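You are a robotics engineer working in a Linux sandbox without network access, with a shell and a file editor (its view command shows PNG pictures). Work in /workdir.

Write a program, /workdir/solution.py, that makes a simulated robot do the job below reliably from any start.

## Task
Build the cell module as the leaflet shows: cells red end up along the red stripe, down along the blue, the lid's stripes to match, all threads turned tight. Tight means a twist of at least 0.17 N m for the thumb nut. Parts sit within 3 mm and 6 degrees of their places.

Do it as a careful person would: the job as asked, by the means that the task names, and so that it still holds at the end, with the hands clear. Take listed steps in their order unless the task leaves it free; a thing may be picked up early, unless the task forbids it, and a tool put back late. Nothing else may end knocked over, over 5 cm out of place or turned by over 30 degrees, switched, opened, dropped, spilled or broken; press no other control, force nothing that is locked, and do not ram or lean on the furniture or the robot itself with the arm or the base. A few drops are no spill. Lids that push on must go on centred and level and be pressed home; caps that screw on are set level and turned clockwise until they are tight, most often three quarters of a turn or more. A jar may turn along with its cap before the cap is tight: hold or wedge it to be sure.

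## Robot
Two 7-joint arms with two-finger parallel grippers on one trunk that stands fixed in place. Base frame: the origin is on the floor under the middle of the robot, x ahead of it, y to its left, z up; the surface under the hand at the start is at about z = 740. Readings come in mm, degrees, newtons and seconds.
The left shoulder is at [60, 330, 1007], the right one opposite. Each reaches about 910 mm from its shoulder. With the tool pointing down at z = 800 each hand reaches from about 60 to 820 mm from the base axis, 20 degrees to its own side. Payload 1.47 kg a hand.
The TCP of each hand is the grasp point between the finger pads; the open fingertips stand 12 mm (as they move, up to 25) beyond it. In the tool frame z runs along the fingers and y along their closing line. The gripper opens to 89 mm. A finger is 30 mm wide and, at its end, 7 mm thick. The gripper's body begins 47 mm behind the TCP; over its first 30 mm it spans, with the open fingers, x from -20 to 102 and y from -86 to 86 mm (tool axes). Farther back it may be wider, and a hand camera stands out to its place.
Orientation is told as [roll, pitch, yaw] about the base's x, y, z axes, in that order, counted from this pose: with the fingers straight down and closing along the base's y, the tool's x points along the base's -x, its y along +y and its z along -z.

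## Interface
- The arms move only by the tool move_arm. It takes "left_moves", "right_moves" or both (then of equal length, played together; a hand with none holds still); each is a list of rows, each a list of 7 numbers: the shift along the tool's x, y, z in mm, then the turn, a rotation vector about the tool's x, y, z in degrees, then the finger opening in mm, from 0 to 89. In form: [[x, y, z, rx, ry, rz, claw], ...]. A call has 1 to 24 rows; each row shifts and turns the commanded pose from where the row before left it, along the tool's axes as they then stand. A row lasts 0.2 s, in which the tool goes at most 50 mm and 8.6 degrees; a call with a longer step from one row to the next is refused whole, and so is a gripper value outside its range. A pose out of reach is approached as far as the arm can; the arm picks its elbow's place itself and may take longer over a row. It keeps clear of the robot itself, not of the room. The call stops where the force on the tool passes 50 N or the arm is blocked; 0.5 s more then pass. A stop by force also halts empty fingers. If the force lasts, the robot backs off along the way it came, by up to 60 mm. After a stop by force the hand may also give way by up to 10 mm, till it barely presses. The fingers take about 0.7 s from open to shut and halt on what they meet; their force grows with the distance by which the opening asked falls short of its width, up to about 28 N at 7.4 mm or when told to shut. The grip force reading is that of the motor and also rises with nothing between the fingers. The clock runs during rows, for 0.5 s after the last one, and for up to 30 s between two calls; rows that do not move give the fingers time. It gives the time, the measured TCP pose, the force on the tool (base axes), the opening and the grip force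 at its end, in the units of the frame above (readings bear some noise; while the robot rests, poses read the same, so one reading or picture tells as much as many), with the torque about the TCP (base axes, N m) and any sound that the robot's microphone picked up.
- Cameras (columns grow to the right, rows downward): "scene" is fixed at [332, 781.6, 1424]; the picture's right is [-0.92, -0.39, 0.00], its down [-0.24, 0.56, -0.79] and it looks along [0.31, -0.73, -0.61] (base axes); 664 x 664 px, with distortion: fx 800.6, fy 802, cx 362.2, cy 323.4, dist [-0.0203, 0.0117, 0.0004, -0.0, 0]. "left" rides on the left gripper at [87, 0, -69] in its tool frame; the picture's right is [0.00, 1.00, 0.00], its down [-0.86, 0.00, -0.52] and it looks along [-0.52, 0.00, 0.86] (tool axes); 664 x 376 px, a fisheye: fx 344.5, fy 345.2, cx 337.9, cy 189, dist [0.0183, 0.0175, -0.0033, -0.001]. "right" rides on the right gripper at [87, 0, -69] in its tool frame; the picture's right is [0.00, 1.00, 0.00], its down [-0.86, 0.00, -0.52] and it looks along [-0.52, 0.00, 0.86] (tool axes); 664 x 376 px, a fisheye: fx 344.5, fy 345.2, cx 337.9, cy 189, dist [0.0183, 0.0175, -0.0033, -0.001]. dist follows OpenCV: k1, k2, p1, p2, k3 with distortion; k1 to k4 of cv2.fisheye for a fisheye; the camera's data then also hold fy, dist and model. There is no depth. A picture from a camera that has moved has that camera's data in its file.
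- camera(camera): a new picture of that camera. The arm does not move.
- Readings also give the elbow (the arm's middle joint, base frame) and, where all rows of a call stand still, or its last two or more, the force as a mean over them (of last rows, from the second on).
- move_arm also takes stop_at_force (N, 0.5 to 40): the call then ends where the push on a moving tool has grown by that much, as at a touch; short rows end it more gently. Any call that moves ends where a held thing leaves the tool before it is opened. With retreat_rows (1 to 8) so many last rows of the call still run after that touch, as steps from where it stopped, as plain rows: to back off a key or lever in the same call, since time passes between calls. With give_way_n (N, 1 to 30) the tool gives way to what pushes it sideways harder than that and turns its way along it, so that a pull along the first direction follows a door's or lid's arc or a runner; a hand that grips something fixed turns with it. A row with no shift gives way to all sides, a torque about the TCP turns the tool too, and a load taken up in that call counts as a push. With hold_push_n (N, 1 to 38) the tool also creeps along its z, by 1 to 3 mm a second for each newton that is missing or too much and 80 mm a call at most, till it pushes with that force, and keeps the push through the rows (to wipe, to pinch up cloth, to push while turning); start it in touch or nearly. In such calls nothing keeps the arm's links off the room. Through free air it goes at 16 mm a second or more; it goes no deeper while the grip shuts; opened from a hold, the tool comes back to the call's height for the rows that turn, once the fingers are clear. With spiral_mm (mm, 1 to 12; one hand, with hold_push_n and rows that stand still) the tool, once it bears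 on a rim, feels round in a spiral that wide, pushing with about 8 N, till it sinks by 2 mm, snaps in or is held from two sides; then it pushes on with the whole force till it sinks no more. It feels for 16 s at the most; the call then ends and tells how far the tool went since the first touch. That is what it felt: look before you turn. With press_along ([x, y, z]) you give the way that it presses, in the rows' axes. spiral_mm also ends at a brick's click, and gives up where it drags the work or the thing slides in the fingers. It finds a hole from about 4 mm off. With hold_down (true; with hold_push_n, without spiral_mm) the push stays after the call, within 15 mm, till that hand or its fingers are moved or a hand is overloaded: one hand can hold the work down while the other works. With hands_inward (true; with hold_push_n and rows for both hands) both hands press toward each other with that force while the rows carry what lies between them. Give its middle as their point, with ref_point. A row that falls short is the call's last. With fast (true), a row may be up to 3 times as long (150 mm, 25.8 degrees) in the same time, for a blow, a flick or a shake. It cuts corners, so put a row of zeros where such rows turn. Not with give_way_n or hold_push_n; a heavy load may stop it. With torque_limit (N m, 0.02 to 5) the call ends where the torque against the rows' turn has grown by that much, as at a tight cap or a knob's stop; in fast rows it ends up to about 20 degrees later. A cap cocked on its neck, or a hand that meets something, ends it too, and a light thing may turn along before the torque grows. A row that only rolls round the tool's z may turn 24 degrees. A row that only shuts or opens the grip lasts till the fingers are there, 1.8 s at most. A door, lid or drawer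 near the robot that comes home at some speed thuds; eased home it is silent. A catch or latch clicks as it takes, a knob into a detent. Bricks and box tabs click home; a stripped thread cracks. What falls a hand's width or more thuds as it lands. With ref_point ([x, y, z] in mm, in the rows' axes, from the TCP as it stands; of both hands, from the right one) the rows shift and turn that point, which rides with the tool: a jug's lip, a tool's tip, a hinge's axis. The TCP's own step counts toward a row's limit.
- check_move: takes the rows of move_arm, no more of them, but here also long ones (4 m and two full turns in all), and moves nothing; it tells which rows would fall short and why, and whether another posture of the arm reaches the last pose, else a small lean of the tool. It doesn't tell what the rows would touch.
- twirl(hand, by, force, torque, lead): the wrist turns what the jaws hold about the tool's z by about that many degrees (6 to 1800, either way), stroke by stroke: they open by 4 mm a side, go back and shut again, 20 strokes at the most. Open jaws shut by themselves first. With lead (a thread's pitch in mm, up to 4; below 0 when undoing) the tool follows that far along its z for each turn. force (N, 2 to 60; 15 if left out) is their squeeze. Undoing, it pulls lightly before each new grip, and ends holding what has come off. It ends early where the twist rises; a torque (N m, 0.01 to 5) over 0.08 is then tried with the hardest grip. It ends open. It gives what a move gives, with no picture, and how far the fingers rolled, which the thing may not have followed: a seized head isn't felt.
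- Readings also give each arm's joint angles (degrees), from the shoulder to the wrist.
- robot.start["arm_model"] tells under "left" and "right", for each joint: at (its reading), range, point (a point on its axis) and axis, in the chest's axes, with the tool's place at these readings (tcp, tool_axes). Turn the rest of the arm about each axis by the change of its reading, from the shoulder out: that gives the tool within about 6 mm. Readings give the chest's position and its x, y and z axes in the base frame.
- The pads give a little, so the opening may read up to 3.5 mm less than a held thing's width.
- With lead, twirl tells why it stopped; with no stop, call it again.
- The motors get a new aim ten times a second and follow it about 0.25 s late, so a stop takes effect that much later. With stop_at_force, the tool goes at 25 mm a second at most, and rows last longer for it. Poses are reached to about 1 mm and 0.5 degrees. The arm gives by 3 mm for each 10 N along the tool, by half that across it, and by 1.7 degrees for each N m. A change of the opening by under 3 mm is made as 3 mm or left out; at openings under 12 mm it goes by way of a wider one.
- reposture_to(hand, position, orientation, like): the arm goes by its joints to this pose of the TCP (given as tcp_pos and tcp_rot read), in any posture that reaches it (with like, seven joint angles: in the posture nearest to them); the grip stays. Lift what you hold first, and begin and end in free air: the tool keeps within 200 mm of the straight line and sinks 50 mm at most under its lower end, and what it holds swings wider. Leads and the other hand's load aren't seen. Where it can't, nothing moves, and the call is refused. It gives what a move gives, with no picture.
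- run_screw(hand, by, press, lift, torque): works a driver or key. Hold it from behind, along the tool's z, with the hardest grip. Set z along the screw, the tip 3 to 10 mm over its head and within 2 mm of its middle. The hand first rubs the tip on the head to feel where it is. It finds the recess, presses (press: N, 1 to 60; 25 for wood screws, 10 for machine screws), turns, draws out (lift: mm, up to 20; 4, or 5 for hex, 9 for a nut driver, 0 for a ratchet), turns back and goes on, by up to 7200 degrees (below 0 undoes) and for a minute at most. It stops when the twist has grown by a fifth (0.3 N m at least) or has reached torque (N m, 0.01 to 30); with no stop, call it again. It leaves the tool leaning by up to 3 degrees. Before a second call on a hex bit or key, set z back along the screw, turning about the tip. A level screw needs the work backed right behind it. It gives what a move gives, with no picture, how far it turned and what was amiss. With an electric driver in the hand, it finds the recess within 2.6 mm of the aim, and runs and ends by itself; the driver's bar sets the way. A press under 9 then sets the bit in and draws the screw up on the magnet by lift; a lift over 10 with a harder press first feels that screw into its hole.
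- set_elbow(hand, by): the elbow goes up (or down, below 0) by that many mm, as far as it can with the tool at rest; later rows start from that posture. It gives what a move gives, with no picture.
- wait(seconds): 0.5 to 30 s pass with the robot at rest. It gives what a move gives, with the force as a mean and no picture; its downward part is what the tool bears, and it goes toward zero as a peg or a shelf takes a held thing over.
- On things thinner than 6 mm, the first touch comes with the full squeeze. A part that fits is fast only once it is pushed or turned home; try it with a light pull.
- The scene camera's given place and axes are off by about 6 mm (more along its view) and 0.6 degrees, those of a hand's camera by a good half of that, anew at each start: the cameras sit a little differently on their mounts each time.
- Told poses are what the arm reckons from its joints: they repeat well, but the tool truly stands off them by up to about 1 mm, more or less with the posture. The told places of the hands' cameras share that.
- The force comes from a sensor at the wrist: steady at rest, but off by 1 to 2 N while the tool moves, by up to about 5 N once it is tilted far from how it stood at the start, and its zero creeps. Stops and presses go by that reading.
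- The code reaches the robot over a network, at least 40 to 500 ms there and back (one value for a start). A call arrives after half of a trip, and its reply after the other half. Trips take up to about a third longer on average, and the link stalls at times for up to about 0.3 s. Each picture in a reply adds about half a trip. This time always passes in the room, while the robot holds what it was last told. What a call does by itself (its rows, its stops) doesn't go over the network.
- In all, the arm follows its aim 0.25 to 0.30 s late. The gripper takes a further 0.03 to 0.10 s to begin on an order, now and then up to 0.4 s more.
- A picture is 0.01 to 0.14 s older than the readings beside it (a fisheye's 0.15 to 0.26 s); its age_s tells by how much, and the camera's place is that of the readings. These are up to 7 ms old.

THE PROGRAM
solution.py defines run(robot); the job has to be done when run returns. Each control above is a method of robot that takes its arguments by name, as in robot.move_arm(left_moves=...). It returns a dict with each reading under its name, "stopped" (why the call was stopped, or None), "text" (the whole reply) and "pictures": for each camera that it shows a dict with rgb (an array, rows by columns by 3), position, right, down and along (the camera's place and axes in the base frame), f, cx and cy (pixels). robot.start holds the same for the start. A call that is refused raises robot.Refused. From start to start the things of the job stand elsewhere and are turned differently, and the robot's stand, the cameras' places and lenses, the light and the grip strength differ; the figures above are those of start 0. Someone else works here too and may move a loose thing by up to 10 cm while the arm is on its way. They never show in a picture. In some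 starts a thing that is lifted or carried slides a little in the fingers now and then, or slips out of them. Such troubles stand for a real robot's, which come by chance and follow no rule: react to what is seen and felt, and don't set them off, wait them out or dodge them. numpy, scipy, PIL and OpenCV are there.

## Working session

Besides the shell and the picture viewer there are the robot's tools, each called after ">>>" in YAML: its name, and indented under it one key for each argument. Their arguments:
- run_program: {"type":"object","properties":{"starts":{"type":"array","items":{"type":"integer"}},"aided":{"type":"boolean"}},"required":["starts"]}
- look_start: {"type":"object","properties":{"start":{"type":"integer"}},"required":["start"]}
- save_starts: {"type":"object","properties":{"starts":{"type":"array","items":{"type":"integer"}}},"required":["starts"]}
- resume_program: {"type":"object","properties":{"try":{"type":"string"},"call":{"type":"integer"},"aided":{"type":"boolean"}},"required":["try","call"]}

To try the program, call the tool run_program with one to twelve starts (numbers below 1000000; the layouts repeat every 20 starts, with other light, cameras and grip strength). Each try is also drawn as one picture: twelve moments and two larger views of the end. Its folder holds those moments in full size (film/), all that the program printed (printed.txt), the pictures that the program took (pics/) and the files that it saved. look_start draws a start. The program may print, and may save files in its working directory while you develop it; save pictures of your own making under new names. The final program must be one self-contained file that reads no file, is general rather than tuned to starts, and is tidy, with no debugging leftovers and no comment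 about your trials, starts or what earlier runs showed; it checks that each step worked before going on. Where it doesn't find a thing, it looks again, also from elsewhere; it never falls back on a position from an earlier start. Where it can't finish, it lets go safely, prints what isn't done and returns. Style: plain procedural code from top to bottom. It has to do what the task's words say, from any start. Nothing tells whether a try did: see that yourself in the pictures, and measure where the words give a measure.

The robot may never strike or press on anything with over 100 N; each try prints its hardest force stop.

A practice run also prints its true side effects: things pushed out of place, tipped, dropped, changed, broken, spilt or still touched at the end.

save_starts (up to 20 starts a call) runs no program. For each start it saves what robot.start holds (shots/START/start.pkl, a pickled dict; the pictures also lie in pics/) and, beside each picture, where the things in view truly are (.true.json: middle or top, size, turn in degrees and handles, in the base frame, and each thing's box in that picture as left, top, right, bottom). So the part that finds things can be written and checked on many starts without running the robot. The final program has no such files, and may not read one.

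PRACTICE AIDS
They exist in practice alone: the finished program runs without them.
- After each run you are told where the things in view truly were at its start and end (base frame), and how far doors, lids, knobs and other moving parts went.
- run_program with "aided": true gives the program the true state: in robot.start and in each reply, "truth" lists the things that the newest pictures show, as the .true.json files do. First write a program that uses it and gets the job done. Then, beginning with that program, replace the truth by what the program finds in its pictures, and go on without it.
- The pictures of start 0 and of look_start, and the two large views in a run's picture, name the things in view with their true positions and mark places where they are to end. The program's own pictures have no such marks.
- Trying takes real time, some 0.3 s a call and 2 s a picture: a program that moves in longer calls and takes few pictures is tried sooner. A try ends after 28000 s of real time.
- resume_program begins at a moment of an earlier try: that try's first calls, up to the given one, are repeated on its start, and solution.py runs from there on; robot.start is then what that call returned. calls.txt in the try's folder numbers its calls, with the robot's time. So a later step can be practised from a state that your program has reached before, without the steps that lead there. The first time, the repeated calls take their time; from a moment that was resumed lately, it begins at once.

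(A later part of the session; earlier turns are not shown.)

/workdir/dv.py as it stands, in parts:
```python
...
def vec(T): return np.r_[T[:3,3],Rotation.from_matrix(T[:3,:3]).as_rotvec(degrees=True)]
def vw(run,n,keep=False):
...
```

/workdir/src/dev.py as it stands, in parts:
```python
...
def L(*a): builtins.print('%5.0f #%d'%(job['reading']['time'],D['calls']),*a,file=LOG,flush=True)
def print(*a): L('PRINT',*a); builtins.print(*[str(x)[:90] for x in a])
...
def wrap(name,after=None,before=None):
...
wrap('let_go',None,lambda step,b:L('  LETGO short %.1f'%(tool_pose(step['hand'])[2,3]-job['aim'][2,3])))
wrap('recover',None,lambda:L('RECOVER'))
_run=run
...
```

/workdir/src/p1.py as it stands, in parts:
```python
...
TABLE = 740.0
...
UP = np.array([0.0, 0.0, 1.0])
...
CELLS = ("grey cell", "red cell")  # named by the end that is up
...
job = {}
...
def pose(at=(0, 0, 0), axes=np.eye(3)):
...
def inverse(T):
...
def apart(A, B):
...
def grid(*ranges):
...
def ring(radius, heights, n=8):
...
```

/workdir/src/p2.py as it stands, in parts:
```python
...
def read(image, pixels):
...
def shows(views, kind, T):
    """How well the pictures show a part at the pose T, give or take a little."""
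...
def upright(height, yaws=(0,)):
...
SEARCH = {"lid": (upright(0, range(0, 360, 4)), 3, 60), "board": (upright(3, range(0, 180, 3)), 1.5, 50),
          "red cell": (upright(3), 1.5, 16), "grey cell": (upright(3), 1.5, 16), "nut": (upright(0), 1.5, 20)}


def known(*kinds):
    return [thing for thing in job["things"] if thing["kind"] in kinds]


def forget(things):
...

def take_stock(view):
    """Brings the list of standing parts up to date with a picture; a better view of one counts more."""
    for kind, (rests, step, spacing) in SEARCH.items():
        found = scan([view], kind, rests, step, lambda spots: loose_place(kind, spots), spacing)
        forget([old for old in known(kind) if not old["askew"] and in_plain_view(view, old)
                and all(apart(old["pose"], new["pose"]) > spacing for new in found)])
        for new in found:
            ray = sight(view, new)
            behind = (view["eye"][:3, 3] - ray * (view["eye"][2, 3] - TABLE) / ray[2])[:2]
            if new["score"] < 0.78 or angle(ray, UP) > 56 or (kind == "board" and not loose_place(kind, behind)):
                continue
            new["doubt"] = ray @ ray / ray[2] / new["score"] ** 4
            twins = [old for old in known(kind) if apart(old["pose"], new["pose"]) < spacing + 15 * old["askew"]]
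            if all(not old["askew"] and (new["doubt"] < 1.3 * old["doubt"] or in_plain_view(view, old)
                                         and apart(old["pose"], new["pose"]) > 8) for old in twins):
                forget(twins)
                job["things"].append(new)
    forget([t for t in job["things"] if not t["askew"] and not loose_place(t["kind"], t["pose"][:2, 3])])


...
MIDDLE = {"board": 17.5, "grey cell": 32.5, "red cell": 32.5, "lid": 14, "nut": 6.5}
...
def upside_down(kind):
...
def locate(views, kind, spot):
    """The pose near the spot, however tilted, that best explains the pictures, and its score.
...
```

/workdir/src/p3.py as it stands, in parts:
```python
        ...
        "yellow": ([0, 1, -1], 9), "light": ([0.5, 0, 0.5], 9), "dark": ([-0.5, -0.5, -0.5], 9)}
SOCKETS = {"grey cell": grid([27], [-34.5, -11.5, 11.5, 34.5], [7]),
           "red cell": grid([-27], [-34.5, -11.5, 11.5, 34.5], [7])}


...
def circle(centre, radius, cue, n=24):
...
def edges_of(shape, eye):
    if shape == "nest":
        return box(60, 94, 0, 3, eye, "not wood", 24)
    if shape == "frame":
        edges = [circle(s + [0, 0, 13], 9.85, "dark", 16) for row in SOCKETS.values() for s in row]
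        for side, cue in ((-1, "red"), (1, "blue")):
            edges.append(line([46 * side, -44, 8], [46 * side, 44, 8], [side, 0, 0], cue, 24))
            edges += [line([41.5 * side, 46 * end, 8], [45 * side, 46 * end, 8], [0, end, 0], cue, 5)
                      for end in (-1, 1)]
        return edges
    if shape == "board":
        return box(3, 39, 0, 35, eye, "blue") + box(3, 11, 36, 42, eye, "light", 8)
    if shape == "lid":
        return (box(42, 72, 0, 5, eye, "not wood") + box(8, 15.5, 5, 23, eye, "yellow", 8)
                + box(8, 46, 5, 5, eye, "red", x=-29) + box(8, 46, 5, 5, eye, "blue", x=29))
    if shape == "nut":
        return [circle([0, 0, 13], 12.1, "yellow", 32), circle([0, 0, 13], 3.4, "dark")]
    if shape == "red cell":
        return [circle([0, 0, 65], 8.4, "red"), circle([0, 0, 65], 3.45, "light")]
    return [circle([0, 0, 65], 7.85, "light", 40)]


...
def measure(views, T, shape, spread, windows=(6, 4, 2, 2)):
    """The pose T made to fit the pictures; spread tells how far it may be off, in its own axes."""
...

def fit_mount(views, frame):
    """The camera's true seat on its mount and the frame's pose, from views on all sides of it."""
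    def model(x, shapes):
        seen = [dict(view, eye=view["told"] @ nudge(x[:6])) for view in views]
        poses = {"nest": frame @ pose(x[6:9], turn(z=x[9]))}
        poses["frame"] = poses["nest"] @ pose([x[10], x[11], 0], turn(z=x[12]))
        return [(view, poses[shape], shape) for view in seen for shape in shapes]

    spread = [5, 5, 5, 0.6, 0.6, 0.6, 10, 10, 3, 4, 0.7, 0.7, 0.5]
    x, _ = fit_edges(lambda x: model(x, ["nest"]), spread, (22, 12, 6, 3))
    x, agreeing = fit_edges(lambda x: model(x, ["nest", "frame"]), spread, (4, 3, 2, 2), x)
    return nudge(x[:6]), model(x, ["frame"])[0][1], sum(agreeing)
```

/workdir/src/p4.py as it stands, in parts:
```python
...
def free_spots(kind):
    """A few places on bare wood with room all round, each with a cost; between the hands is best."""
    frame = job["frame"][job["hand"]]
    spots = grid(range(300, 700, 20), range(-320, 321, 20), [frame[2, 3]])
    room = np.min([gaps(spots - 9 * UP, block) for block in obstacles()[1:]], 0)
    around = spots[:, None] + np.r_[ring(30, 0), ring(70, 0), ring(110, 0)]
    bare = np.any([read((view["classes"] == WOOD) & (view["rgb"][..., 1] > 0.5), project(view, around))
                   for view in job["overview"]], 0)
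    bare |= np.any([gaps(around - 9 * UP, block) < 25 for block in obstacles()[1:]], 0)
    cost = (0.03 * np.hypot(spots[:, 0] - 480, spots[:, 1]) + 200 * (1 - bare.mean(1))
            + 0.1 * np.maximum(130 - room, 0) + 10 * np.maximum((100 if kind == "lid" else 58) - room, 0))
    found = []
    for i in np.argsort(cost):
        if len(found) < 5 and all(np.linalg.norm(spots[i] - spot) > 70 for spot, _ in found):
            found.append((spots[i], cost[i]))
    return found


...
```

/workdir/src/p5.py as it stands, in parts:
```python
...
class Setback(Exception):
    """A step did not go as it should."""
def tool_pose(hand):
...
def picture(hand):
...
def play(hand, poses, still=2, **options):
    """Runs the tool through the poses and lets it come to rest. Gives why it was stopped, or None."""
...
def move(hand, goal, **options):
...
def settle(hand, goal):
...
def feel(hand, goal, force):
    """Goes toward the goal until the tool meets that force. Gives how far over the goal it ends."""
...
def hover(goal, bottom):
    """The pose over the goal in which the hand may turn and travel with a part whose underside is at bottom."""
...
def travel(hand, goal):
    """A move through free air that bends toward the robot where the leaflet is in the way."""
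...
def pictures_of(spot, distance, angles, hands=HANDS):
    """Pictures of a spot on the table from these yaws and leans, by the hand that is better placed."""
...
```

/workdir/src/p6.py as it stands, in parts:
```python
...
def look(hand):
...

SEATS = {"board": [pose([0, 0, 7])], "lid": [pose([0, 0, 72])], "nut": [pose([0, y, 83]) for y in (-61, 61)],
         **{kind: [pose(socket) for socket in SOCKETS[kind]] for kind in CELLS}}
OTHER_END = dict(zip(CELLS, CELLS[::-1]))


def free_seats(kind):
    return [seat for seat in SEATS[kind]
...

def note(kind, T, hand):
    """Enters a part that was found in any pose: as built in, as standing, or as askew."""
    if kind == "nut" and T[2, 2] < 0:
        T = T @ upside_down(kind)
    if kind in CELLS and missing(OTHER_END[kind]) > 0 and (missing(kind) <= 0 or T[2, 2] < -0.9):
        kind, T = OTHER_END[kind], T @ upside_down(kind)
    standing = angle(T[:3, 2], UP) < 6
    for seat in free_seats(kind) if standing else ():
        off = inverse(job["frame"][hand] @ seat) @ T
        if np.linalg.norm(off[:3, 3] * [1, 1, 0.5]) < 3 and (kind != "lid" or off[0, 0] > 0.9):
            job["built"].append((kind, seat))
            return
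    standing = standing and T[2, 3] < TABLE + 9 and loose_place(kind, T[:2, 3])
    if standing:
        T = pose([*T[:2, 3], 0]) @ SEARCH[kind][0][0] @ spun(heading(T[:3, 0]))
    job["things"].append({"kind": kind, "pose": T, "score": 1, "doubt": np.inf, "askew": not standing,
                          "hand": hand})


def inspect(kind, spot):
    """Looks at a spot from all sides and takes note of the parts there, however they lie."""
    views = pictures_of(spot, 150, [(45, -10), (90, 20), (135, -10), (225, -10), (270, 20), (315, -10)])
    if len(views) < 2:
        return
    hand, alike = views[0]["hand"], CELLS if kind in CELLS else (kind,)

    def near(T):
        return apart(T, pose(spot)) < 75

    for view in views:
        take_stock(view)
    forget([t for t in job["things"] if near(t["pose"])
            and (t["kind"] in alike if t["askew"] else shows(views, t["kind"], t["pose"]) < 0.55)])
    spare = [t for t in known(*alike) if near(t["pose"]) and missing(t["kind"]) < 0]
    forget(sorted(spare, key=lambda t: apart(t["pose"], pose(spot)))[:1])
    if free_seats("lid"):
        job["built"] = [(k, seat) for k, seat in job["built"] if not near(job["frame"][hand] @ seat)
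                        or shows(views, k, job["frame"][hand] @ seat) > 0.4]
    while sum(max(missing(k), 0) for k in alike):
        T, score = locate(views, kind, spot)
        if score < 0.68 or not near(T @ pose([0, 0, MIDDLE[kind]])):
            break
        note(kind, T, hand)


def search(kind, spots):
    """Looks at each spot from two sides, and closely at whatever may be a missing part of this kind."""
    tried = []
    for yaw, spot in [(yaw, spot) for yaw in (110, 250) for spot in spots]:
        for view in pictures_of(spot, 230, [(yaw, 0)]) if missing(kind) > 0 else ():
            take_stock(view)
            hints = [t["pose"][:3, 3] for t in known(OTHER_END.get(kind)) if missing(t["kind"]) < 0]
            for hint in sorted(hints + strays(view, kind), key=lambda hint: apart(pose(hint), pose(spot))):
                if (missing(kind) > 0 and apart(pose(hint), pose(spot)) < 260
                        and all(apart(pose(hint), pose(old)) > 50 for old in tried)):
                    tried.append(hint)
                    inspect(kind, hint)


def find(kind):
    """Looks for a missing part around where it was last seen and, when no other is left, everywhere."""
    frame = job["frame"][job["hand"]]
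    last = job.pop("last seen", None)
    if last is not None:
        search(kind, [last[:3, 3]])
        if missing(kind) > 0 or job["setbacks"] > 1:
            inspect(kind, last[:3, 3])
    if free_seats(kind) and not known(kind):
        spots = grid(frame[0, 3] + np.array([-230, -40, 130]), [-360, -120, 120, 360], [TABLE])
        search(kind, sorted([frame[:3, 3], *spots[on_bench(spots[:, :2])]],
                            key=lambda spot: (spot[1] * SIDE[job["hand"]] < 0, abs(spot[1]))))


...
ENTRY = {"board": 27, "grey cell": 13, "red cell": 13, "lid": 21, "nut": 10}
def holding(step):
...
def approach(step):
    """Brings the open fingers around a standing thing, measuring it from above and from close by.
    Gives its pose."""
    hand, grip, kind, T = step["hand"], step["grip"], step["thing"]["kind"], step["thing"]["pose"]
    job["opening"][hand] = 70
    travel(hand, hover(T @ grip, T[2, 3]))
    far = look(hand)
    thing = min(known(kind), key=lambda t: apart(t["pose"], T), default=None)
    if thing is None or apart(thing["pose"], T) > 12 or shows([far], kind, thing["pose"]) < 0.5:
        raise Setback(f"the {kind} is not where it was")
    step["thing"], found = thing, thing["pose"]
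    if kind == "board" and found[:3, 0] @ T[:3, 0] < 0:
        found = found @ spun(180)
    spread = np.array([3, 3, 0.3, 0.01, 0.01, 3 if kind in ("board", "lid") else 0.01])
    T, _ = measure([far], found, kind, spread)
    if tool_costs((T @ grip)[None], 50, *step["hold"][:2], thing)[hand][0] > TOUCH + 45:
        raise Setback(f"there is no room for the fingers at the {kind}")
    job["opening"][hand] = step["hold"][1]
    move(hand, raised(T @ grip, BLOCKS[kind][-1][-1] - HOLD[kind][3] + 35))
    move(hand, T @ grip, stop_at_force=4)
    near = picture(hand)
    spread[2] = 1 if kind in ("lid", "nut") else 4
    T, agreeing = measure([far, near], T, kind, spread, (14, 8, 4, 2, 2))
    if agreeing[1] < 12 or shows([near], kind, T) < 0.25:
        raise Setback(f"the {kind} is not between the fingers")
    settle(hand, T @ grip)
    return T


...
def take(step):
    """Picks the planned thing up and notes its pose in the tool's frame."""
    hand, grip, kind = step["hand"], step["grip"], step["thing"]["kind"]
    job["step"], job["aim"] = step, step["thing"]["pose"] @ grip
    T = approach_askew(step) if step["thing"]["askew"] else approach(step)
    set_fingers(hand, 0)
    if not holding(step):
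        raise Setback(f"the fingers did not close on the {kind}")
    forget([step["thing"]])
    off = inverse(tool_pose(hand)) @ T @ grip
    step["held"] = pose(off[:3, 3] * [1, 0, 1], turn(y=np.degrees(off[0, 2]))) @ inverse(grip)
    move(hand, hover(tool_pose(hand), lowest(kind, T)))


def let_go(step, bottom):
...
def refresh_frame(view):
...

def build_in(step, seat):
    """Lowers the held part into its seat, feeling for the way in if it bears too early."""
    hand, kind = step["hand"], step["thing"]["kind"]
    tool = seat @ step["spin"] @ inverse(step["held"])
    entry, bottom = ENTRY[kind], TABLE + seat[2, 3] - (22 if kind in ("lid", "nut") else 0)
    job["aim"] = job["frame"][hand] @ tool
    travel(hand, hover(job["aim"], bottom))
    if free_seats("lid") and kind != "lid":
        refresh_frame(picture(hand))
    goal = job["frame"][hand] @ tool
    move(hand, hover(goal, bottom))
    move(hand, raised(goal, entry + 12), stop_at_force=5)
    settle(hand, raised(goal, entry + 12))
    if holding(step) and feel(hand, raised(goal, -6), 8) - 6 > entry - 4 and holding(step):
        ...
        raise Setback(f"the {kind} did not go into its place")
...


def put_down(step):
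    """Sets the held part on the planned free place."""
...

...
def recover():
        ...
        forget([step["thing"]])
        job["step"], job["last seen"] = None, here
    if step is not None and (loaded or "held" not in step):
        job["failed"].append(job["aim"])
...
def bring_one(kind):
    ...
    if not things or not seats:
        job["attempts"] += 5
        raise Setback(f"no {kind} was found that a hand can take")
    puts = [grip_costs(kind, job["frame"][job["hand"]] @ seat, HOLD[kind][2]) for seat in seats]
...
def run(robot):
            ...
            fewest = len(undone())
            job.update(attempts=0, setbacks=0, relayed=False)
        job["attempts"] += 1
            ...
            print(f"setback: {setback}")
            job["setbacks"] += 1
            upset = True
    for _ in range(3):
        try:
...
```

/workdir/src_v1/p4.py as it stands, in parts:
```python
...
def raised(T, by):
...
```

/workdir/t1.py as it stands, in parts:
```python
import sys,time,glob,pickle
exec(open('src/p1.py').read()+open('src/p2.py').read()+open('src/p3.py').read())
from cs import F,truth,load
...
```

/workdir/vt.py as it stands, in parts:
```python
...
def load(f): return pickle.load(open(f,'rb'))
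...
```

View /workdir/v/a.png

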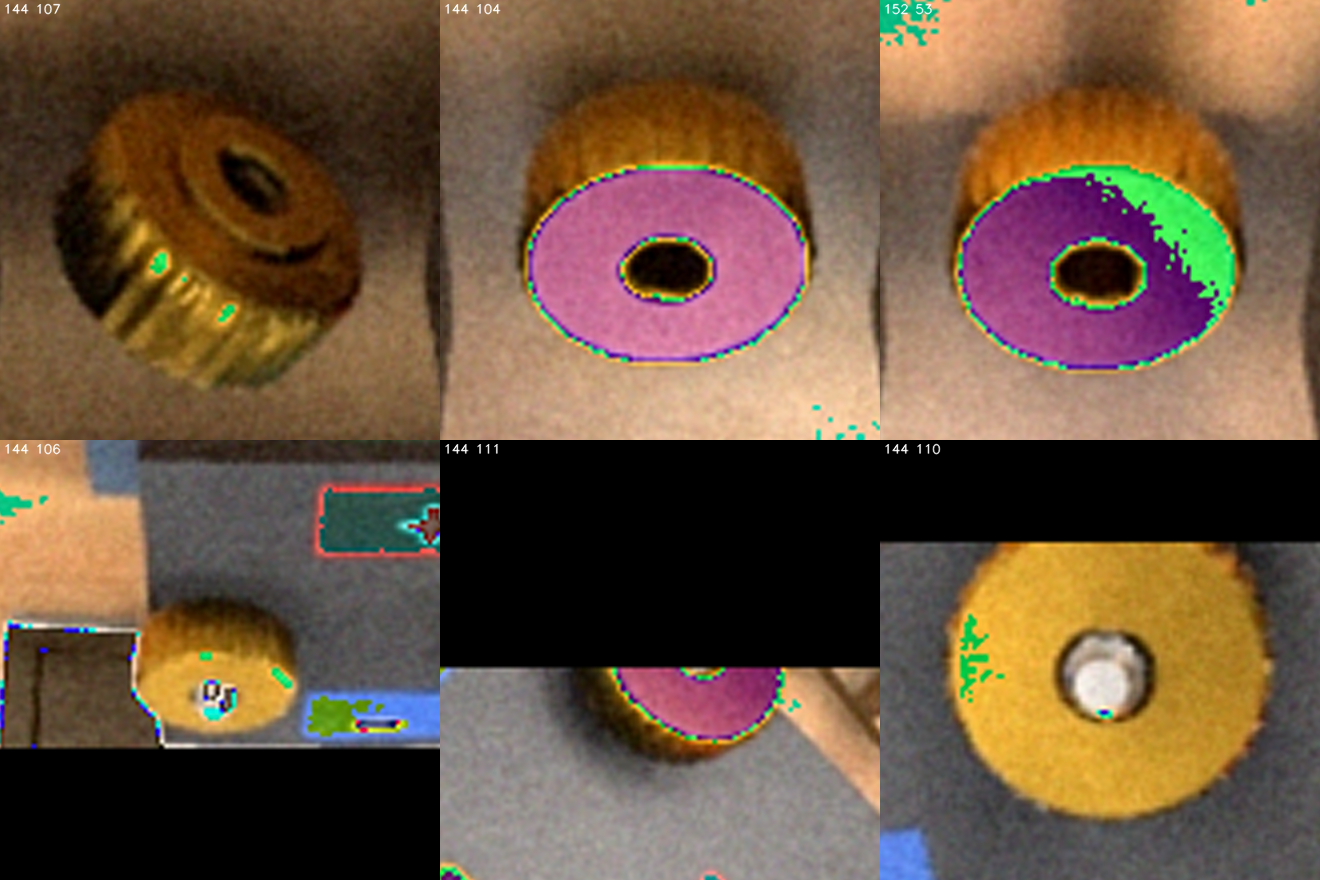

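```bash
cd /workdir && sed -i 's/def raw(v,gain=1.6): return np.clip(v\[.raw.\]\[:,:,::-1\]\*gain/def raw(v,gain=1.6): return np.clip(v["raw"][:,:,::-1]*float(gain)/' dv.py && cat > b3.py <<'EOF'
from dv import *
import re
for r in sorted(glob.glob('runs/01[23]_*')):
    out=[];out2=[]
    txt=open(r+'/log.txt').read()
    for m in re.finditer(r'LETGO.*?look p(\d+).*?shows p\d+ ([a-z ]+) \[',txt,re.S):
        n,k=int(m[1]),m[2]
        if k not in('board','lid'): continue
        if 'TAKE' in m[0]: continue
        v=vw(r,n); T=job['frame'][v['hand']]@SEATS[k][0]
        F,a=measure([v],T,k,[0.5,0.5,5,1.5,1.5,0.3],(10,6,3,2)); out.append('%s %s %s'%(k,vec(inverse(T)@F),a))
    print(r[5:],*out)
    for f in sorted(glob.glob(r+'/p*.pkl')):
        d=pickle.load(open(f,'rb')); s=d['job'].get('step')
        if not s or 'held' not in s: continue
        v=vw(r,int(f[-7:-4])); k=s['thing']['kind']; T=v['tool']@s['held']
        F,a=measure([v],T,k,[0.5,0.5,4,0.01,0.01,0.01],(10,6,3,2)); out2.append('%s z%.1f a%d s%.2f'%(k[0],(F-T)[2,3],a[0],shows([v],k,T)))
    print('    ',' | '.join(out2))
EOF
python3 b3.py
```

```text
012_start120 board [ 0.2 -0.9  0.4  3.5  0.7  0. ] [66] lid [ 1.1  1.2  1.2 -0.6  0.  -0.3] [143]
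     b z-0.8 a21 s0.86 | g z0.0 a32 s0.36 | g z-0.4 a24 s0.92 | g z0.3 a26 s0.92 | g z-0.1 a32 s0.82 | r z0.0 a39 s0.50 | r z0.6 a38 s0.38 | r z0.5 a40 s0.38 | r z1.7 a37 s0.29
012_start122 board [-0.1  0.7 -1.2 -2.4 -0.5 -0.1] [69] lid [-0.2  0.3  1.2 -0.6  0.1 -0. ] [146]
     b z0.4 a30 s0.71 | g z0.2 a26 s0.58 | g z-1.3 a32 s1.00 | g z-0.4 a26 s1.00 | g z-0.2 a31 s1.00 | r z-1.5 a37 s0.83 | r z0.2 a41 s1.00 | r z0.1 a39 s1.00 | r z0.6 a41 s1.00
013_start121 board [ 0.2 -0.1  2.7  1.   0.8 -0.2] [72] lid [-1.4 -0.3  0.4  0.6 -0.3  0. ] [147]
     b z-0.4 a26 s0.86 | g z-0.0 a17 s0.10 | g z-2.0 a34 s0.17 | g z-0.3 a33 s1.00 | g z-1.3 a33 s0.00 | r z-0.4 a36 s0.71 | r z1.3 a42 s1.00 | r z0.3 a40 s1.00 | r z0.2 a38 s1.00
013_start133 board [-0.   0.4  1.2 -2.9  0.  -0. ] [68] lid [ 1.  -0.2  1.4 -0.2  0.1 -0.3] [139]
     b z0.2 a28 s0.86 | g z-0.8 a30 s1.00 | g z0.1 a23 s0.92 | g z-0.6 a19 s0.83 | g z-0.3 a22 s0.82 | r z-0.2 a40 s0.50 | r z-2.4 a40 s0.43 | r z-0.2 a41 s0.43 | r z-0.3 a42 s0.50
013_start144 board [-0.2  0.9 -1.3 -2.5 -0.2 -0.1] [71] lid [ 0.3  0.7  1.5 -0.5 -0.2 -0.2] [147]
     b z0.1 a31 s0.86 | g z-0.8 a31 s1.00 | g z-0.2 a7 s0.18 | g z0.2 a26 s1.00 | g z-0.4 a32 s1.00 | g z-0.3 a26 s1.00 | r z-0.4 a37 s0.38 | r z-0.2 a37 s1.00 | r z0.2 a38 s1.00 | r z-0.3 a38 s0.88
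013_start152 board [ 0.2  0.4  3.4 -0.   1.1 -0.1] [46] lid [ 0.2  0.2  3.3  1.  -0.7  0.1] [141]
     b z-0.1 a23 s1.00 | g z-0.1 a25 s1.00 | g z-1.2 a29 s0.91 | g z-1.7 a22 s1.00 | g z0.9 a25 s1.00 | r z0.9 a37 s0.12 | r z-0.4 a39 s0.25 | r z-0.6 a41 s0.29 | r z1.3 a36 s0.33
013_start157 board [ 0.5  0.7  0.9 -3.   0.2 -0.1] [68] lid [-1.  -1.2  2.1 -0.1 -0.4 -0.2] [153]
     b z0.5 a31 s0.71 | g z-2.4 a31 s1.00 | g z-0.5 a22 s0.82 | g z0.2 a17 s1.00 | g z-0.4 a18 s0.42 | r z-0.2 a39 s0.43 | r z0.4 a41 s0.50 | r z1.6 a34 s0.29 | r z0.7 a32 s0.29
013_start158 board [ 0.3  0.2  1.7 -3.2  1.3  0.1] [60] lid [-0.3  0.5  1.4 -0.4  0.3 -0.1] [131]
     b z-0.3 a22 s0.86 | g z-0.3 a30 s1.00 | g z0.3 a35 s1.00 | g z-0.4 a34 s1.00 | g z0.8 a30 s1.00 | r z-0.1 a37 s0.50 | r z-0.3 a41 s0.62 | r z0.4 a42 s0.62 | r z-1.6 a38 s0.29
```

```bash
cd /workdir && grep -B12 "not between the fingers" runs/013_start121/log.txt | cut -c1-150; python3 - <<'EOF'
s=open('src/p2.py').read()
s=s.replace('''def take_stock(view):
    """Brings the list of standing parts up to date with a picture; a better view of one counts more."""
    for kind, (rests, step, spacing) in SEARCH.items():
''','''def take_stock(view):
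    """Brings the list of standing parts up to date with a picture; a better view of one counts more."""
    for kind, (rests, step, spacing) in SEARCH.items():
        if not any(free_seats(k) for k in alike(kind)):
            forget(known(kind))
            continue
''')
s=s.replace('''def known(*kinds):''','''def alike(kind):
    return CELLS if kind in CELLS else (kind,)


def free_seats(kind):
    return [seat for seat in SEATS[kind]
            if not any(k == kind and apart(seat, taken) < 1 for k, taken in job["built"])]


def missing(kind):
    return len(free_seats(kind)) - len(known(kind))


def known(*kinds):''')
s=s.replace('''          "red cell": (upright(3), 1.5, 16), "grey cell": (upright(3), 1.5, 16), "nut": (upright(0), 1.5, 20)}
''','''          "red cell": (upright(3), 1.5, 16), "grey cell": (upright(3), 1.5, 16), "nut": (upright(0), 1.5, 20)}
# where the parts go in the frame; a nut's seat is at the start of its thread
SEATS = {"board": [pose([0, 0, 7])], "lid": [pose([0, 0, 72])], "nut": [pose([0, y, 83]) for y in (-61, 61)],
         "grey cell": [pose([27, y, 7]) for y in (-34.5, -11.5, 11.5, 34.5)],
         "red cell": [pose([-27, y, 7]) for y in (-34.5, -11.5, 11.5, 34.5)]}
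''')
open('src/p2.py','w').write(s)

s=open('src/p3.py').read()
s=s.replace('''SOCKETS = {"grey cell": grid([27], [-34.5, -11.5, 11.5, 34.5], [7]),
           "red cell": grid([-27], [-34.5, -11.5, 11.5, 34.5], [7])}
''','''# so many edge points at least agree where a picture truly shows the part
AGREEING = {"board": 20, "grey cell": 12, "red cell": 24, "lid": 35, "nut": 27}
''')
s=s.replace('''[circle(s + [0, 0, 13], 9.85, "dark", 16) for row in SOCKETS.values() for s in row]''','''[circle(seat[:3, 3] + 13 * UP, 9.85, "dark", 16) for kind in CELLS for seat in SEATS[kind]]''')
s=s.replace('''def fit_mount(views, frame):''','''def leeway(kind, rise):
    """How far a standing part may be from where its colours put it."""
    return [3, 3, rise, 0.01, 0.01, 3 if kind in ("board", "lid") else 0.01]


def fit_mount(views, frame):''')
open('src/p3.py','w').write(s)

s=open('src/p6.py').read()
a=s.index('SEATS = {"board"'); b=s.index('def note(')
s=s[:a]+'OTHER_END = dict(zip(CELLS, CELLS[::-1]))\n\n\n'+s[b:]
s=s.replace("np.linalg.norm(off[:3, 3] * [1, 1, 0.5]) < 3 and","np.linalg.norm(off[:3, 3] * [1, 1, 0.8]) < 3 and")
a=s.index('def inspect('); b=s.index('def search(')
s=s[:a]+'''def stands(views, kind, T):
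    """Whether pictures from all sides show a part that stands as it should near the pose T."""
    T, agreeing = measure(views, T, kind, leeway(kind, 3))
    return np.percentile(agreeing, 65) > AGREEING[kind] and shows(views, kind, T) > 0.5


def inspect(kind, spot):
    """Looks at a spot from all sides and takes note of the parts there, however they lie."""
    views = pictures_of(spot, 150, [(45, -10), (90, 20), (135, -10), (225, -10), (270, 20), (315, -10)])
    if len(views) < 2:
        return
    hand = views[0]["hand"]
    for view in views:
        take_stock(view)
    near = sorted((t for t in known(*alike(kind)) if apart(t["pose"], pose(spot)) < 75),
                  key=lambda t: apart(t["pose"], pose(spot)))
    forget([t for t in near if t["askew"] or not stands(views, t["kind"], t["pose"])])
    forget([t for t in near if missing(t["kind"]) < 0][:1])
    if free_seats("lid") and apart(job["frame"][hand], pose(spot)) < 40:
        job["built"] = [(k, seat) for k, seat in job["built"] if shows(views, k, job["frame"][hand] @ seat) > 0.3]
    while any(missing(k) > 0 for k in alike(kind)):
        T, score = locate(views, kind, spot)
        if score < 0.68 or apart(T @ pose([0, 0, MIDDLE[kind]]), pose(spot)) > 85:
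            break
        note(kind, T, hand)


'''+s[b:]
s=s.replace('''        search(kind, [last[:3, 3]])
        if missing(kind) > 0 or job["setbacks"] > 1:
            inspect(kind, last[:3, 3])
''','''        before = known(kind)
        search(kind, [last[:3, 3]])
        fresh = [t["pose"] for t in known(kind) if not t["askew"] and job["upset"]
                 and all(apart(t["pose"], old["pose"]) > 8 for old in before)]
        for T in [last] if missing(kind) > 0 else fresh:
            inspect(kind, T[:3, 3])
''')
s=s.replace('''    spread = np.array([3, 3, 0.3, 0.01, 0.01, 3 if kind in ("board", "lid") else 0.01])
    T, _ = measure([far], found, kind, spread)
''','''    T, _ = measure([far], found, kind, leeway(kind, 0.3))
''')
s=s.replace('''    spread[2] = 1 if kind in ("lid", "nut") else 4
    T, agreeing = measure([far, near], T, kind, spread, (14, 8, 4, 2, 2))
    if agreeing[1] < 12 or shows([near], kind, T) < 0.25:
''','''    T, agreeing = measure([far, near], T, kind, leeway(kind, 1 if kind in ("lid", "nut") else 4), (14, 8, 4, 2, 2))
    if agreeing[1] < AGREEING[kind]:
''')
a=s.index('def build_in('); b=s.index('def put_down(')
s=s[:a]+'''def has_slid(view, step):
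    kind, T = step["thing"]["kind"], view["tool"] @ step["held"]
    found, agreeing = measure([view], T, kind, [0.5, 0.5, 4, 0.01, 0.01, 0.01], (10, 6, 3, 2))
    return agreeing[0] < 0.75 * AGREEING[kind] or abs(found[2, 3] - T[2, 3]) > 4


def lower(step, goal, entry):
    """Lowers the held part until it bears. Where that is too early, it is felt into its opening, set
    straight and lowered again. Tells whether it is home."""
    hand = step["hand"]
    move(hand, raised(goal, entry + 12), stop_at_force=5)
    settle(hand, raised(goal, entry + 12))
    for _ in range(3):
        short = feel(hand, raised(goal, -6), 8) - 6
        if short < 6.5 or not holding(step):
            return holding(step)
        if short > entry - 4:
            play(hand, [], still=4, hold_push_n=8, spiral_mm=4, press_along=(-tool_pose(hand)[2, :3]).tolist())
        foot = ((tool_pose(hand) - goal) @ step["held"])[:3, 3]
        goal = pose([*foot[:2], 0]) @ goal
        feel(hand, raised(goal, foot[2] + 3), 10)
    return False


def build_in(step, seat):
    hand, kind = step["hand"], step["thing"]["kind"]
    tool = seat @ step["spin"] @ inverse(step["held"])
    bottom = TABLE + seat[2, 3] - (22 if kind in ("lid", "nut") else 0)
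    job["aim"] = job["frame"][hand] @ tool
    travel(hand, hover(job["aim"], bottom))
    view = picture(hand)
    if not holding(step) or has_slid(view, step):
        raise Setback(f"the {kind} has slid in the fingers")
    if kind not in ("lid", "nut"):
        refresh_frame(view)
    move(hand, hover(job["frame"][hand] @ tool, bottom))
    if not lower(step, job["frame"][hand] @ tool, ENTRY[kind]):
        raise Setback(f"the {kind} did not go into its place")
    let_go(step, bottom)
    view = look(hand)
    if shows([view], kind, job["frame"][hand] @ seat) < 0.4:
        raise Setback(f"the {kind} does not show in its place")
    if kind not in ("lid", "nut"):
        refresh_frame(view)
    job["built"].append((kind, seat))
    job["step"] = None


'''+s[b:]
s=s.replace('''    step["held"] = pose(off[:3, 3]''','''    job["upset"] = False
    step["held"] = pose(off[:3, 3]''')
s=s.replace('''        job["step"], job["last seen"] = None, here
''','''        job["step"], job["last seen"] = None, here if "held" in step else job["aim"] @ inverse(step["grip"])
''')
s=s.replace('job["attempts"] += 5\n        raise Setback(f"no {kind}','job["attempts"] += 7\n        raise Setback(f"no {kind}')
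s=s.replace('job.update(attempts=0, setbacks=0, relayed=False)','job.update(attempts=0, upset=False, relayed=False)')
s=s.replace('''            job["setbacks"] += 1
            upset = True
    for''','''            job["upset"] = upset = True
    for''')
open('src/p6.py','w').write(s)

s=open('src/p4.py').read()
s=s.replace("np.r_[ring(30, 0), ring(70, 0), ring(110, 0)]","np.r_[ring(30, 0), ring(70, 0), ring(110, 0), ring(150, 0)]")
open('src/p4.py','w').write(s)

s=open('src/dev.py').read()
s=s.replace("wrap('recover',","wrap('stands',lambda o,*a:L('  STANDS',o))\nwrap('has_slid',lambda o,*a:L('  SLID') if o else 0)\nwrap('recover',")
open('src/dev.py','w').write(s)
EOF
cat > src/flip.py <<'EOF'


# harness: skip to the lid, then turn one nut upside down
_gtk=get_to_know
def get_to_know():
    _gtk()
    keep=known('board',*CELLS)
    job['fixtures']+=[(t['kind'],t['pose']) for t in keep]; forget(keep)
    job['built']=[(k,s) for k in ('board',*CELLS) for s in SEATS[k]]
_bo=bring_one
_note=note
def note(kind,T,hand):
    if kind=='nut' and D.get('exp') is not None:
        if T[:3,2]@D['exp'][:3,2]<0: T=T@upside_down(kind)
        job['things'].append({'kind':kind,'pose':T,'score':1,'doubt':np.inf,'askew':True,'hand':hand}); D['exp']=None
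    else: _note(kind,T,hand)
_pd=put_down
def put_down(step):
    _pd(step)
    if step['thing']['kind']=='nut':
        job['upset']=True
        if step['place'][2,2]<0.5: D['exp']=step['place']
def bring_one(kind):
    if kind=='nut' and not D.get('flipped'):
        D['flipped']=True; t=min(known('nut'),key=lambda t:t['pose'][0,3]); inspect('nut',t['pose'][:3,3]); t=min(known('nut'),key=lambda t:t['pose'][0,3])
        t.update(askew=True,hand=job['hand'],pose=t['pose']@upside_down('nut'))
    _bo(kind)
EOF
./build.sh dev flip
```

```text
  387 #175 TAKE grey cell  right [481. -20. 743.] tilt 25 cost 41 (18.4, 31, 24)
  396 #176     move l 13  [ 358.9  450.1 1039.1] yaw -90 tilt 0.2 w 88.7 F [-0.3  0.3  0.5] j3 -141  
  400 #177     repo l 0  [ 360.5  449.9 1040.4] yaw -90 tilt 0.2 w 88.7 F [-0.2  0.3  0.5] j3 0  
  406 #178     move r 24  [471.8 -60.4 932.4] yaw -105 tilt 22.9 w 69.8 F [ 0.  -0.4 -0.5] j3 -14  
  407 #179     move r 4  [481.2 -29.  923. ] yaw -90 tilt 25.1 w 69.8 F [ 0.   0.1 -0.3] j3 -12  
  407 #180   look p51 {'grey cell': '3', 'red cell': '4', 'lid': '1', 'nut': '2'}
  407 #180   shows p51 grey cell [479.  -19.5 743. ] 1.00
  407 #180   measure p51 grey cell [479.1 -18.3 743.   -0.    0.    0. ] [23] err [-0.9  0.7  3.5] tilt 180
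  411 #181     move r 4  [478.8 -26.8 871.5] yaw -90 tilt 25.0 w 30.4 F [ 0.3 -0.4 -0.3] j3 -11  
  414 #182     move r 4 {'stop_a': 4} [478.9 -26.8 817.8] yaw -90 tilt 25.0 w 30.4 F [ 0.3 -0.2 -0.5] j3 -12  
  414 #183   measure p52 grey cell [479.4 -19.4 738.5   0.   -0.    0. ] [26, 40] err [-0.6 -0.4 -1. ] tilt 180
  414 #183   shows p52 grey cell [479.4 -19.4 738.5] 0.08
  414 #183 PRINT setback: the grey cell is not between the fingers
1525 solution.py
```

>>> run_program:
  starts: [133]
  aided: true

```text
start 133: the program ran to its end; ended at 1096 s after 366 calls; force stops 0; side effects: bm nut on the floor; picture: runs/014_start133/film.png
truly, at the start (base frame, mm): battery cell middle [723.0, 461.0, 772.0], turned -10.0 degrees; battery cell middle [571.0, 265.0, 778.0], turned -82.0 degrees; battery cell middle [577.0, 226.0, 778.0], turned -82.0 degrees; battery cell middle [542.0, 30.0, 772.0], turned 8.0 degrees; battery cell middle [618.0, 312.0, 778.0], turned -82.0 degrees; battery cell middle [748.0, 269.0, 772.0], turned -170.0 degrees; battery cell middle [628.0, 233.0, 778.0], turned -82.0 degrees; battery cell middle [786.0, -9.0, 772.0], turned 35.0 degrees; protection board middle [614.0, -175.0, 766.0], turned -66.0 degrees; contact lid middle [758.0, -202.0, 752.0], turned -86.0 degrees; thumb nut middle [531.0, -226.0, 746.0], turned 36.0 degrees; thumb nut middle [445.0, -87.0, 746.0], turned -98.0 degrees; cell block middle [600.0, 249.0, 751.0], turned -82.0 degrees; board rest middle [614.0, -175.0, 748.0], turned -66.0 degrees
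truly, at the end (base frame, mm): battery cell middle [724.0, 462.0, 772.0], turned -15.0 degrees; battery cell middle [571.0, 265.0, 778.0], turned -82.0 degrees; battery cell middle [577.0, 226.0, 778.0], turned -82.0 degrees; battery cell middle [542.0, 30.0, 772.0], turned 8.0 degrees; battery cell middle [618.0, 312.0, 778.0], turned -82.0 degrees; battery cell middle [748.0, 269.0, 772.0], turned -170.0 degrees; battery cell middle [628.0, 233.0, 778.0], turned -82.0 degrees; battery cell middle [786.0, -9.0, 772.0], turned 35.0 degrees; protection board middle [614.0, -175.0, 766.0], turned -66.0 degrees; contact lid middle [650.0, 30.0, 824.0], turned -91.0 degrees; thumb nut middle [650.0, -31.0, 824.0], turned 10.0 degrees; cell block middle [600.0, 249.0, 751.0], turned -82.0 degrees; scrap tray middle [590.0, -700.0, 754.0], turned -90.0 degrees
setback: the nut is not between the fingers
setback: the nut is not between the fingers
setback: the nut is not between the fingers
setback: the nut did not come tight
setback: the nut is not on its stud
setback: no nut was found that a hand can take
setback: the nut is not where it was
not done: nut, tightening
built 11 cpu 17
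```

```bash
cd /workdir && sed -n '/TAKE lid/,$p' runs/014_start133/log.txt | grep -v "    move\|repo\|shows\|look p\|strays" | cut -c1-160 | head -120
```

```text
   70 #31 TAKE lid  right [ 758.1 -201.   740. ] tilt 10 cost 29 (16, 34, 26)
   88 #36   measure p13 lid [ 757.9 -201.2  740.5   -0.    -0.     3.6] [141] err [-0.1  0.8 -0. ] tilt 0
   92 #39   measure p14 lid [ 757.9 -200.9  742.7    0.    -0.     3.9] [161, 95] err [-0.1  1.1  2.2] tilt 0
  101 #45   measure p15 lid [647.4  31.3 873.   -0.1   0.1   0.2] [71] err [-0.6  1.3  3.5] tilt 0
  110 #50   LETGO short 1.3
  115 #54 INSPECT nut [441.8 -87.3 740. ]
  139 #67   measure p22 nut [444.5 -86.  740.7   0.    0.    0. ] [44, 48, 43, 46, 51, 42] err [-0.5  1.   1.2] tilt 0
  139 #67   STANDS True
  139 #67   inspected {'nut': '2'} built 10
  139 #67   plan aside nut [445.  -86.2 753. ] cost 375 3.1s
  139 #67 TAKE nut ASKEW right [445.  -86.2 753. ] tilt 25 cost 375 (24, 36, 36)
  159 #77 PUT [436.8  25.6 753.7] part tilt 90
  174 #82   LETGO short -2.5
  180 #85 SEARCH nut 1 [436.8  25.6 753.7]
  184 #87 INSPECT nut [435.5  19.  740. ]
  204 #99   measure p29 nut [438.8  18.6 740.6  -0.   -0.   -0. ] [7, 14, 14, 12, 9, 15] err [ 1.8  1.6 -4.9] tilt 90
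  204 #99   STANDS False
  204 #99   LOCATE p29 6 nut [437.2  17.7 751.7] tilt 77 yaw -70 score 0.64 err [ 0.2  0.7 -0.3] tilt 90 0.2s
  204 #99   inspected {'nut': '1'} built 10
  204 #99 TAKE nut  right [ 530.  -223.9  740. ] tilt 0 cost 12 (24, 40, 32)
  215 #102   measure p30 nut [ 530.8 -223.6  740.     0.    -0.    -0. ] [44] err [-0.2  2.4  0.5] tilt 0
  219 #105   measure p31 nut [ 530.3 -224.6  742.9    0.    -0.     0. ] [46, 42] err [-0.7  1.4  3.4] tilt 0
  226 #110   measure p32 nut [648.1 -29.1 870.7  -0.   -0.   -0.1] [30] err [-0.9  0.9  2.2] tilt 0
  235 #115   LETGO short 1.4
  241 #121   measure p34 nut [649.9 -27.5 824.8  -0.    0.    0. ] [31] err [-0.1  2.5  1.3] tilt 0
  304 #124     twir r 0 {'by': 1800} [648.6 -30.7 852. ] yaw 60 tilt 0.3 w 36.8 F [-0.1  0.2 -0.2] j3 -10  900.0
  377 #127     twir r 0 {'by': 1800} [650.2 -30.7 848.9] yaw 40 tilt 1.1 w 35.6 F [-0.1  0.3 -0.3] j3 -20  1100.0
  410 #129     twir r 0 {'by': 1800} [649.1 -29.5 847.8] yaw -158 tilt 0.7 w 36.0 F [-0.2  0.2 -0.4] j3 8 the twist at the wrist rose to the 182.0
  412 #130 TAKE nut  left [429.2  24.2 740. ] tilt 0 cost 12 (24, 40, 32)
  420 #133   measure p35 nut [431.5  25.  740.    0.    0.    0. ] [18] err [-5.5  8.  -5.5] tilt 90
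  424 #136   measure p36 nut [432.3  20.7 739.9   0.    0.   -0. ] [13, 17] err [-4.7  3.7 -5.6] tilt 90
  424 #136 PRINT setback: the nut is not between the fingers
  424 #136 RECOVER
  428 #138 SEARCH nut 1 [429.2  24.2 740. ]
  434 #140 INSPECT nut [436.9  17.1 755. ]
  455 #152   measure p43 nut [437.2  16.5 739.8   0.   -0.    0. ] [14, 16, 20, 17, 10, 22] err [ 0.2 -0.5 -5.7] tilt 90
  455 #152   STANDS False
  455 #152   LOCATE p43 6 nut [438.9  16.  751.7] tilt 82 yaw 122 score 0.62 err [ 1.9 -1.  -0.3] tilt 90 0.2s
  455 #152   inspected {} built 11
  458 #154 INSPECT nut [429.2  24.2 740. ]
  483 #167   measure p50 nut [438.   14.7 740.1   0.   -0.    0. ] [10, 11, 13, 11, 22, 16] err [ 1.  -2.3 -5.4] tilt 90
  483 #167   STANDS False
  483 #167   LOCATE p50 6 nut [438.8  16.  751.7] tilt 93 yaw -58 score 0.61 err [ 1.8 -1.  -0.3] tilt 90 0.2s
  483 #167   inspected {} built 11
  483 #167 SEARCH nut 13 [650.5  30.6 738.6]
  490 #170 TAKE nut  left [435.2  20.4 740. ] tilt 0 cost 11 (24, 40, 32)
  493 #172   measure p52 nut [434.1  21.2 740.    0.   -0.    0. ] [23] err [-2.9  4.2 -5.5] tilt 90
  498 #175   measure p53 nut [434.   21.4 739.9   0.    0.   -0. ] [23, 18] err [-3.   4.4 -5.6] tilt 90
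  498 #175 PRINT setback: the nut is not between the fingers
  498 #175 RECOVER
  502 #177 SEARCH nut 1 [435.2  20.4 740. ]
  503 #179 INSPECT nut [438.1  18.4 740. ]
  524 #191   measure p60 nut [437.3  16.8 740.1   0.   -0.    0. ] [8, 12, 19, 15, 12, 20] err [ 0.3 -0.2 -5.4] tilt 90
  524 #191   STANDS False
  524 #191   LOCATE p60 6 nut [439.1  15.8 751.9] tilt 82 yaw 121 score 0.60 err [ 2.1 -1.2 -0.1] tilt 90 0.2s
  524 #191   inspected {} built 11
  524 #191 SEARCH nut 13 [650.5  30.6 738.6]
  531 #194 TAKE nut  left [433.2  21.  740. ] tilt 0 cost 12 (24, 40, 32)
  534 #196   measure p62 nut [437.6  16.5 740.   -0.    0.   -0. ] [21] err [ 0.6 -0.5 -5.5] tilt 90
  539 #199   measure p63 nut [436.8  16.3 739.3  -0.   -0.   -0. ] [24, 24] err [-0.2 -0.7 -6.2] tilt 90
  539 #199 PRINT setback: the nut is not between the fingers
  539 #199 RECOVER
  543 #201 SEARCH nut 1 [433.2  21.  740. ]
  546 #203 INSPECT nut [438.5  18.  740. ]
  566 #215   measure p70 nut [437.5  20.3 739.5  -0.    0.    0. ] [10, 14, 35, 17, 8, 20] err [ 0.5  3.3 -6. ] tilt 90
  566 #215   STANDS False
  566 #215   LOCATE p70 6 nut [438.4  16.4 751.2] tilt 85 yaw -62 score 0.61 err [ 1.4 -0.6 -0.8] tilt 90 0.3s
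  566 #215   inspected {} built 11
  566 #215 SEARCH nut 13 [650.5  30.6 738.6]
  574 #218 TAKE nut  left [433.2  21.  740. ] tilt 0 cost 13 (24, 40, 32)
  582 #221   measure p72 nut [436.9  18.9 740.   -0.   -0.   -0. ] [19] err [-0.1  1.9 -5.5] tilt 90
  586 #224   measure p73 nut [436.4  21.4 738.5   0.    0.    0. ] [21, 30] err [-0.6  4.4 -7. ] tilt 90
  594 #229   measure p74 nut [651.7  91.7 867.1  -0.1   0.2  -0.5] [25] err [-1.3  4.7 -7.4] tilt 90
  614 #235   LETGO short -5.9
  621 #241   measure p76 nut [650.9  91.5 821.7  -0.   -0.   -0.3] [13] err [-6.1  6.5 -1.8] tilt 90
  655 #243     twir l 0 {'by': 1800} [649.5  92.5 847.3] yaw 180 tilt 0.2 w 13.2 F [ 0.  -0.3  0. ] j3 -15 the grip shut on nothing 480.0
  678 #246     twir l 0 {'by': 1800} [650.8  91.5 843.1] yaw 170 tilt 0.3 w 5.6 F [0.2 0.  0.2] j3 -9 the grip shut on nothing 190.0
  748 #249     twir l 0 {'by': 1800} [650.7  91.4 843.7] yaw 63 tilt 0.1 w 12.8 F [-0.1 -0.1  0.2] j3 19 it turns too hard, or the strokes  421.0
  818 #251     twir l 0 {'by': 1800} [650.   91.3 845. ] yaw -16 tilt 0.9 w 12.8 F [ 0.2 -0.2  0.1] j3 36  1160.0
  884 #254     twir l 0 {'by': 1800} [649.8  91.8 844.2] yaw 125 tilt 0.4 w 12.8 F [-0.1 -0.2  0. ] j3 11 it turns too hard, or the strokes  551.0
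  912 #256     twir l 0 {'by': 1800} [650.3  90.4 844.4] yaw 98 tilt 0.3 w 12.8 F [-0.1 -0.3  0.2] j3 16 it turns too hard, or the strokes  167.0
  912 #256 PRINT setback: the nut did not come tight
  912 #256 RECOVER
  917 #260   measure p77 nut [650.3  90.7 821.6   0.   -0.   -0.3] [12] err [  0.3 121.7   4.1] tilt 0
  917 #260 PRINT setback: the nut is not on its stud
  917 #260 RECOVER
  919 #262 SEARCH nut 1 [650.3  90.7 821.6]
  926 #266 INSPECT nut [650.3  90.7 821.6]
  951 #279   LOCATE p85 6 nut [650.5  27.  827.6] tilt 91 yaw -1 score 0.47 err [ 0.5 58.   3.6] tilt 0 0.2s
  951 #279   inspected {} built 11
  951 #279 SEARCH nut 13 [650.5  30.6 738.6]
 1044 #338 PRINT setback: no nut was found that a hand can take
 1044 #338 RECOVER
 1047 #340 SEARCH nut 13 [ 418.7 -120.   740. ]
 1077 #358 TAKE nut  right [743.  -46.5 740. ] tilt 10 cost 37 (24, 40, 32)
 1088 #362 PRINT setback: the nut is not where it was
 1088 #362 RECOVER
 1096 #366 PRINT not done: nut, tightening
```

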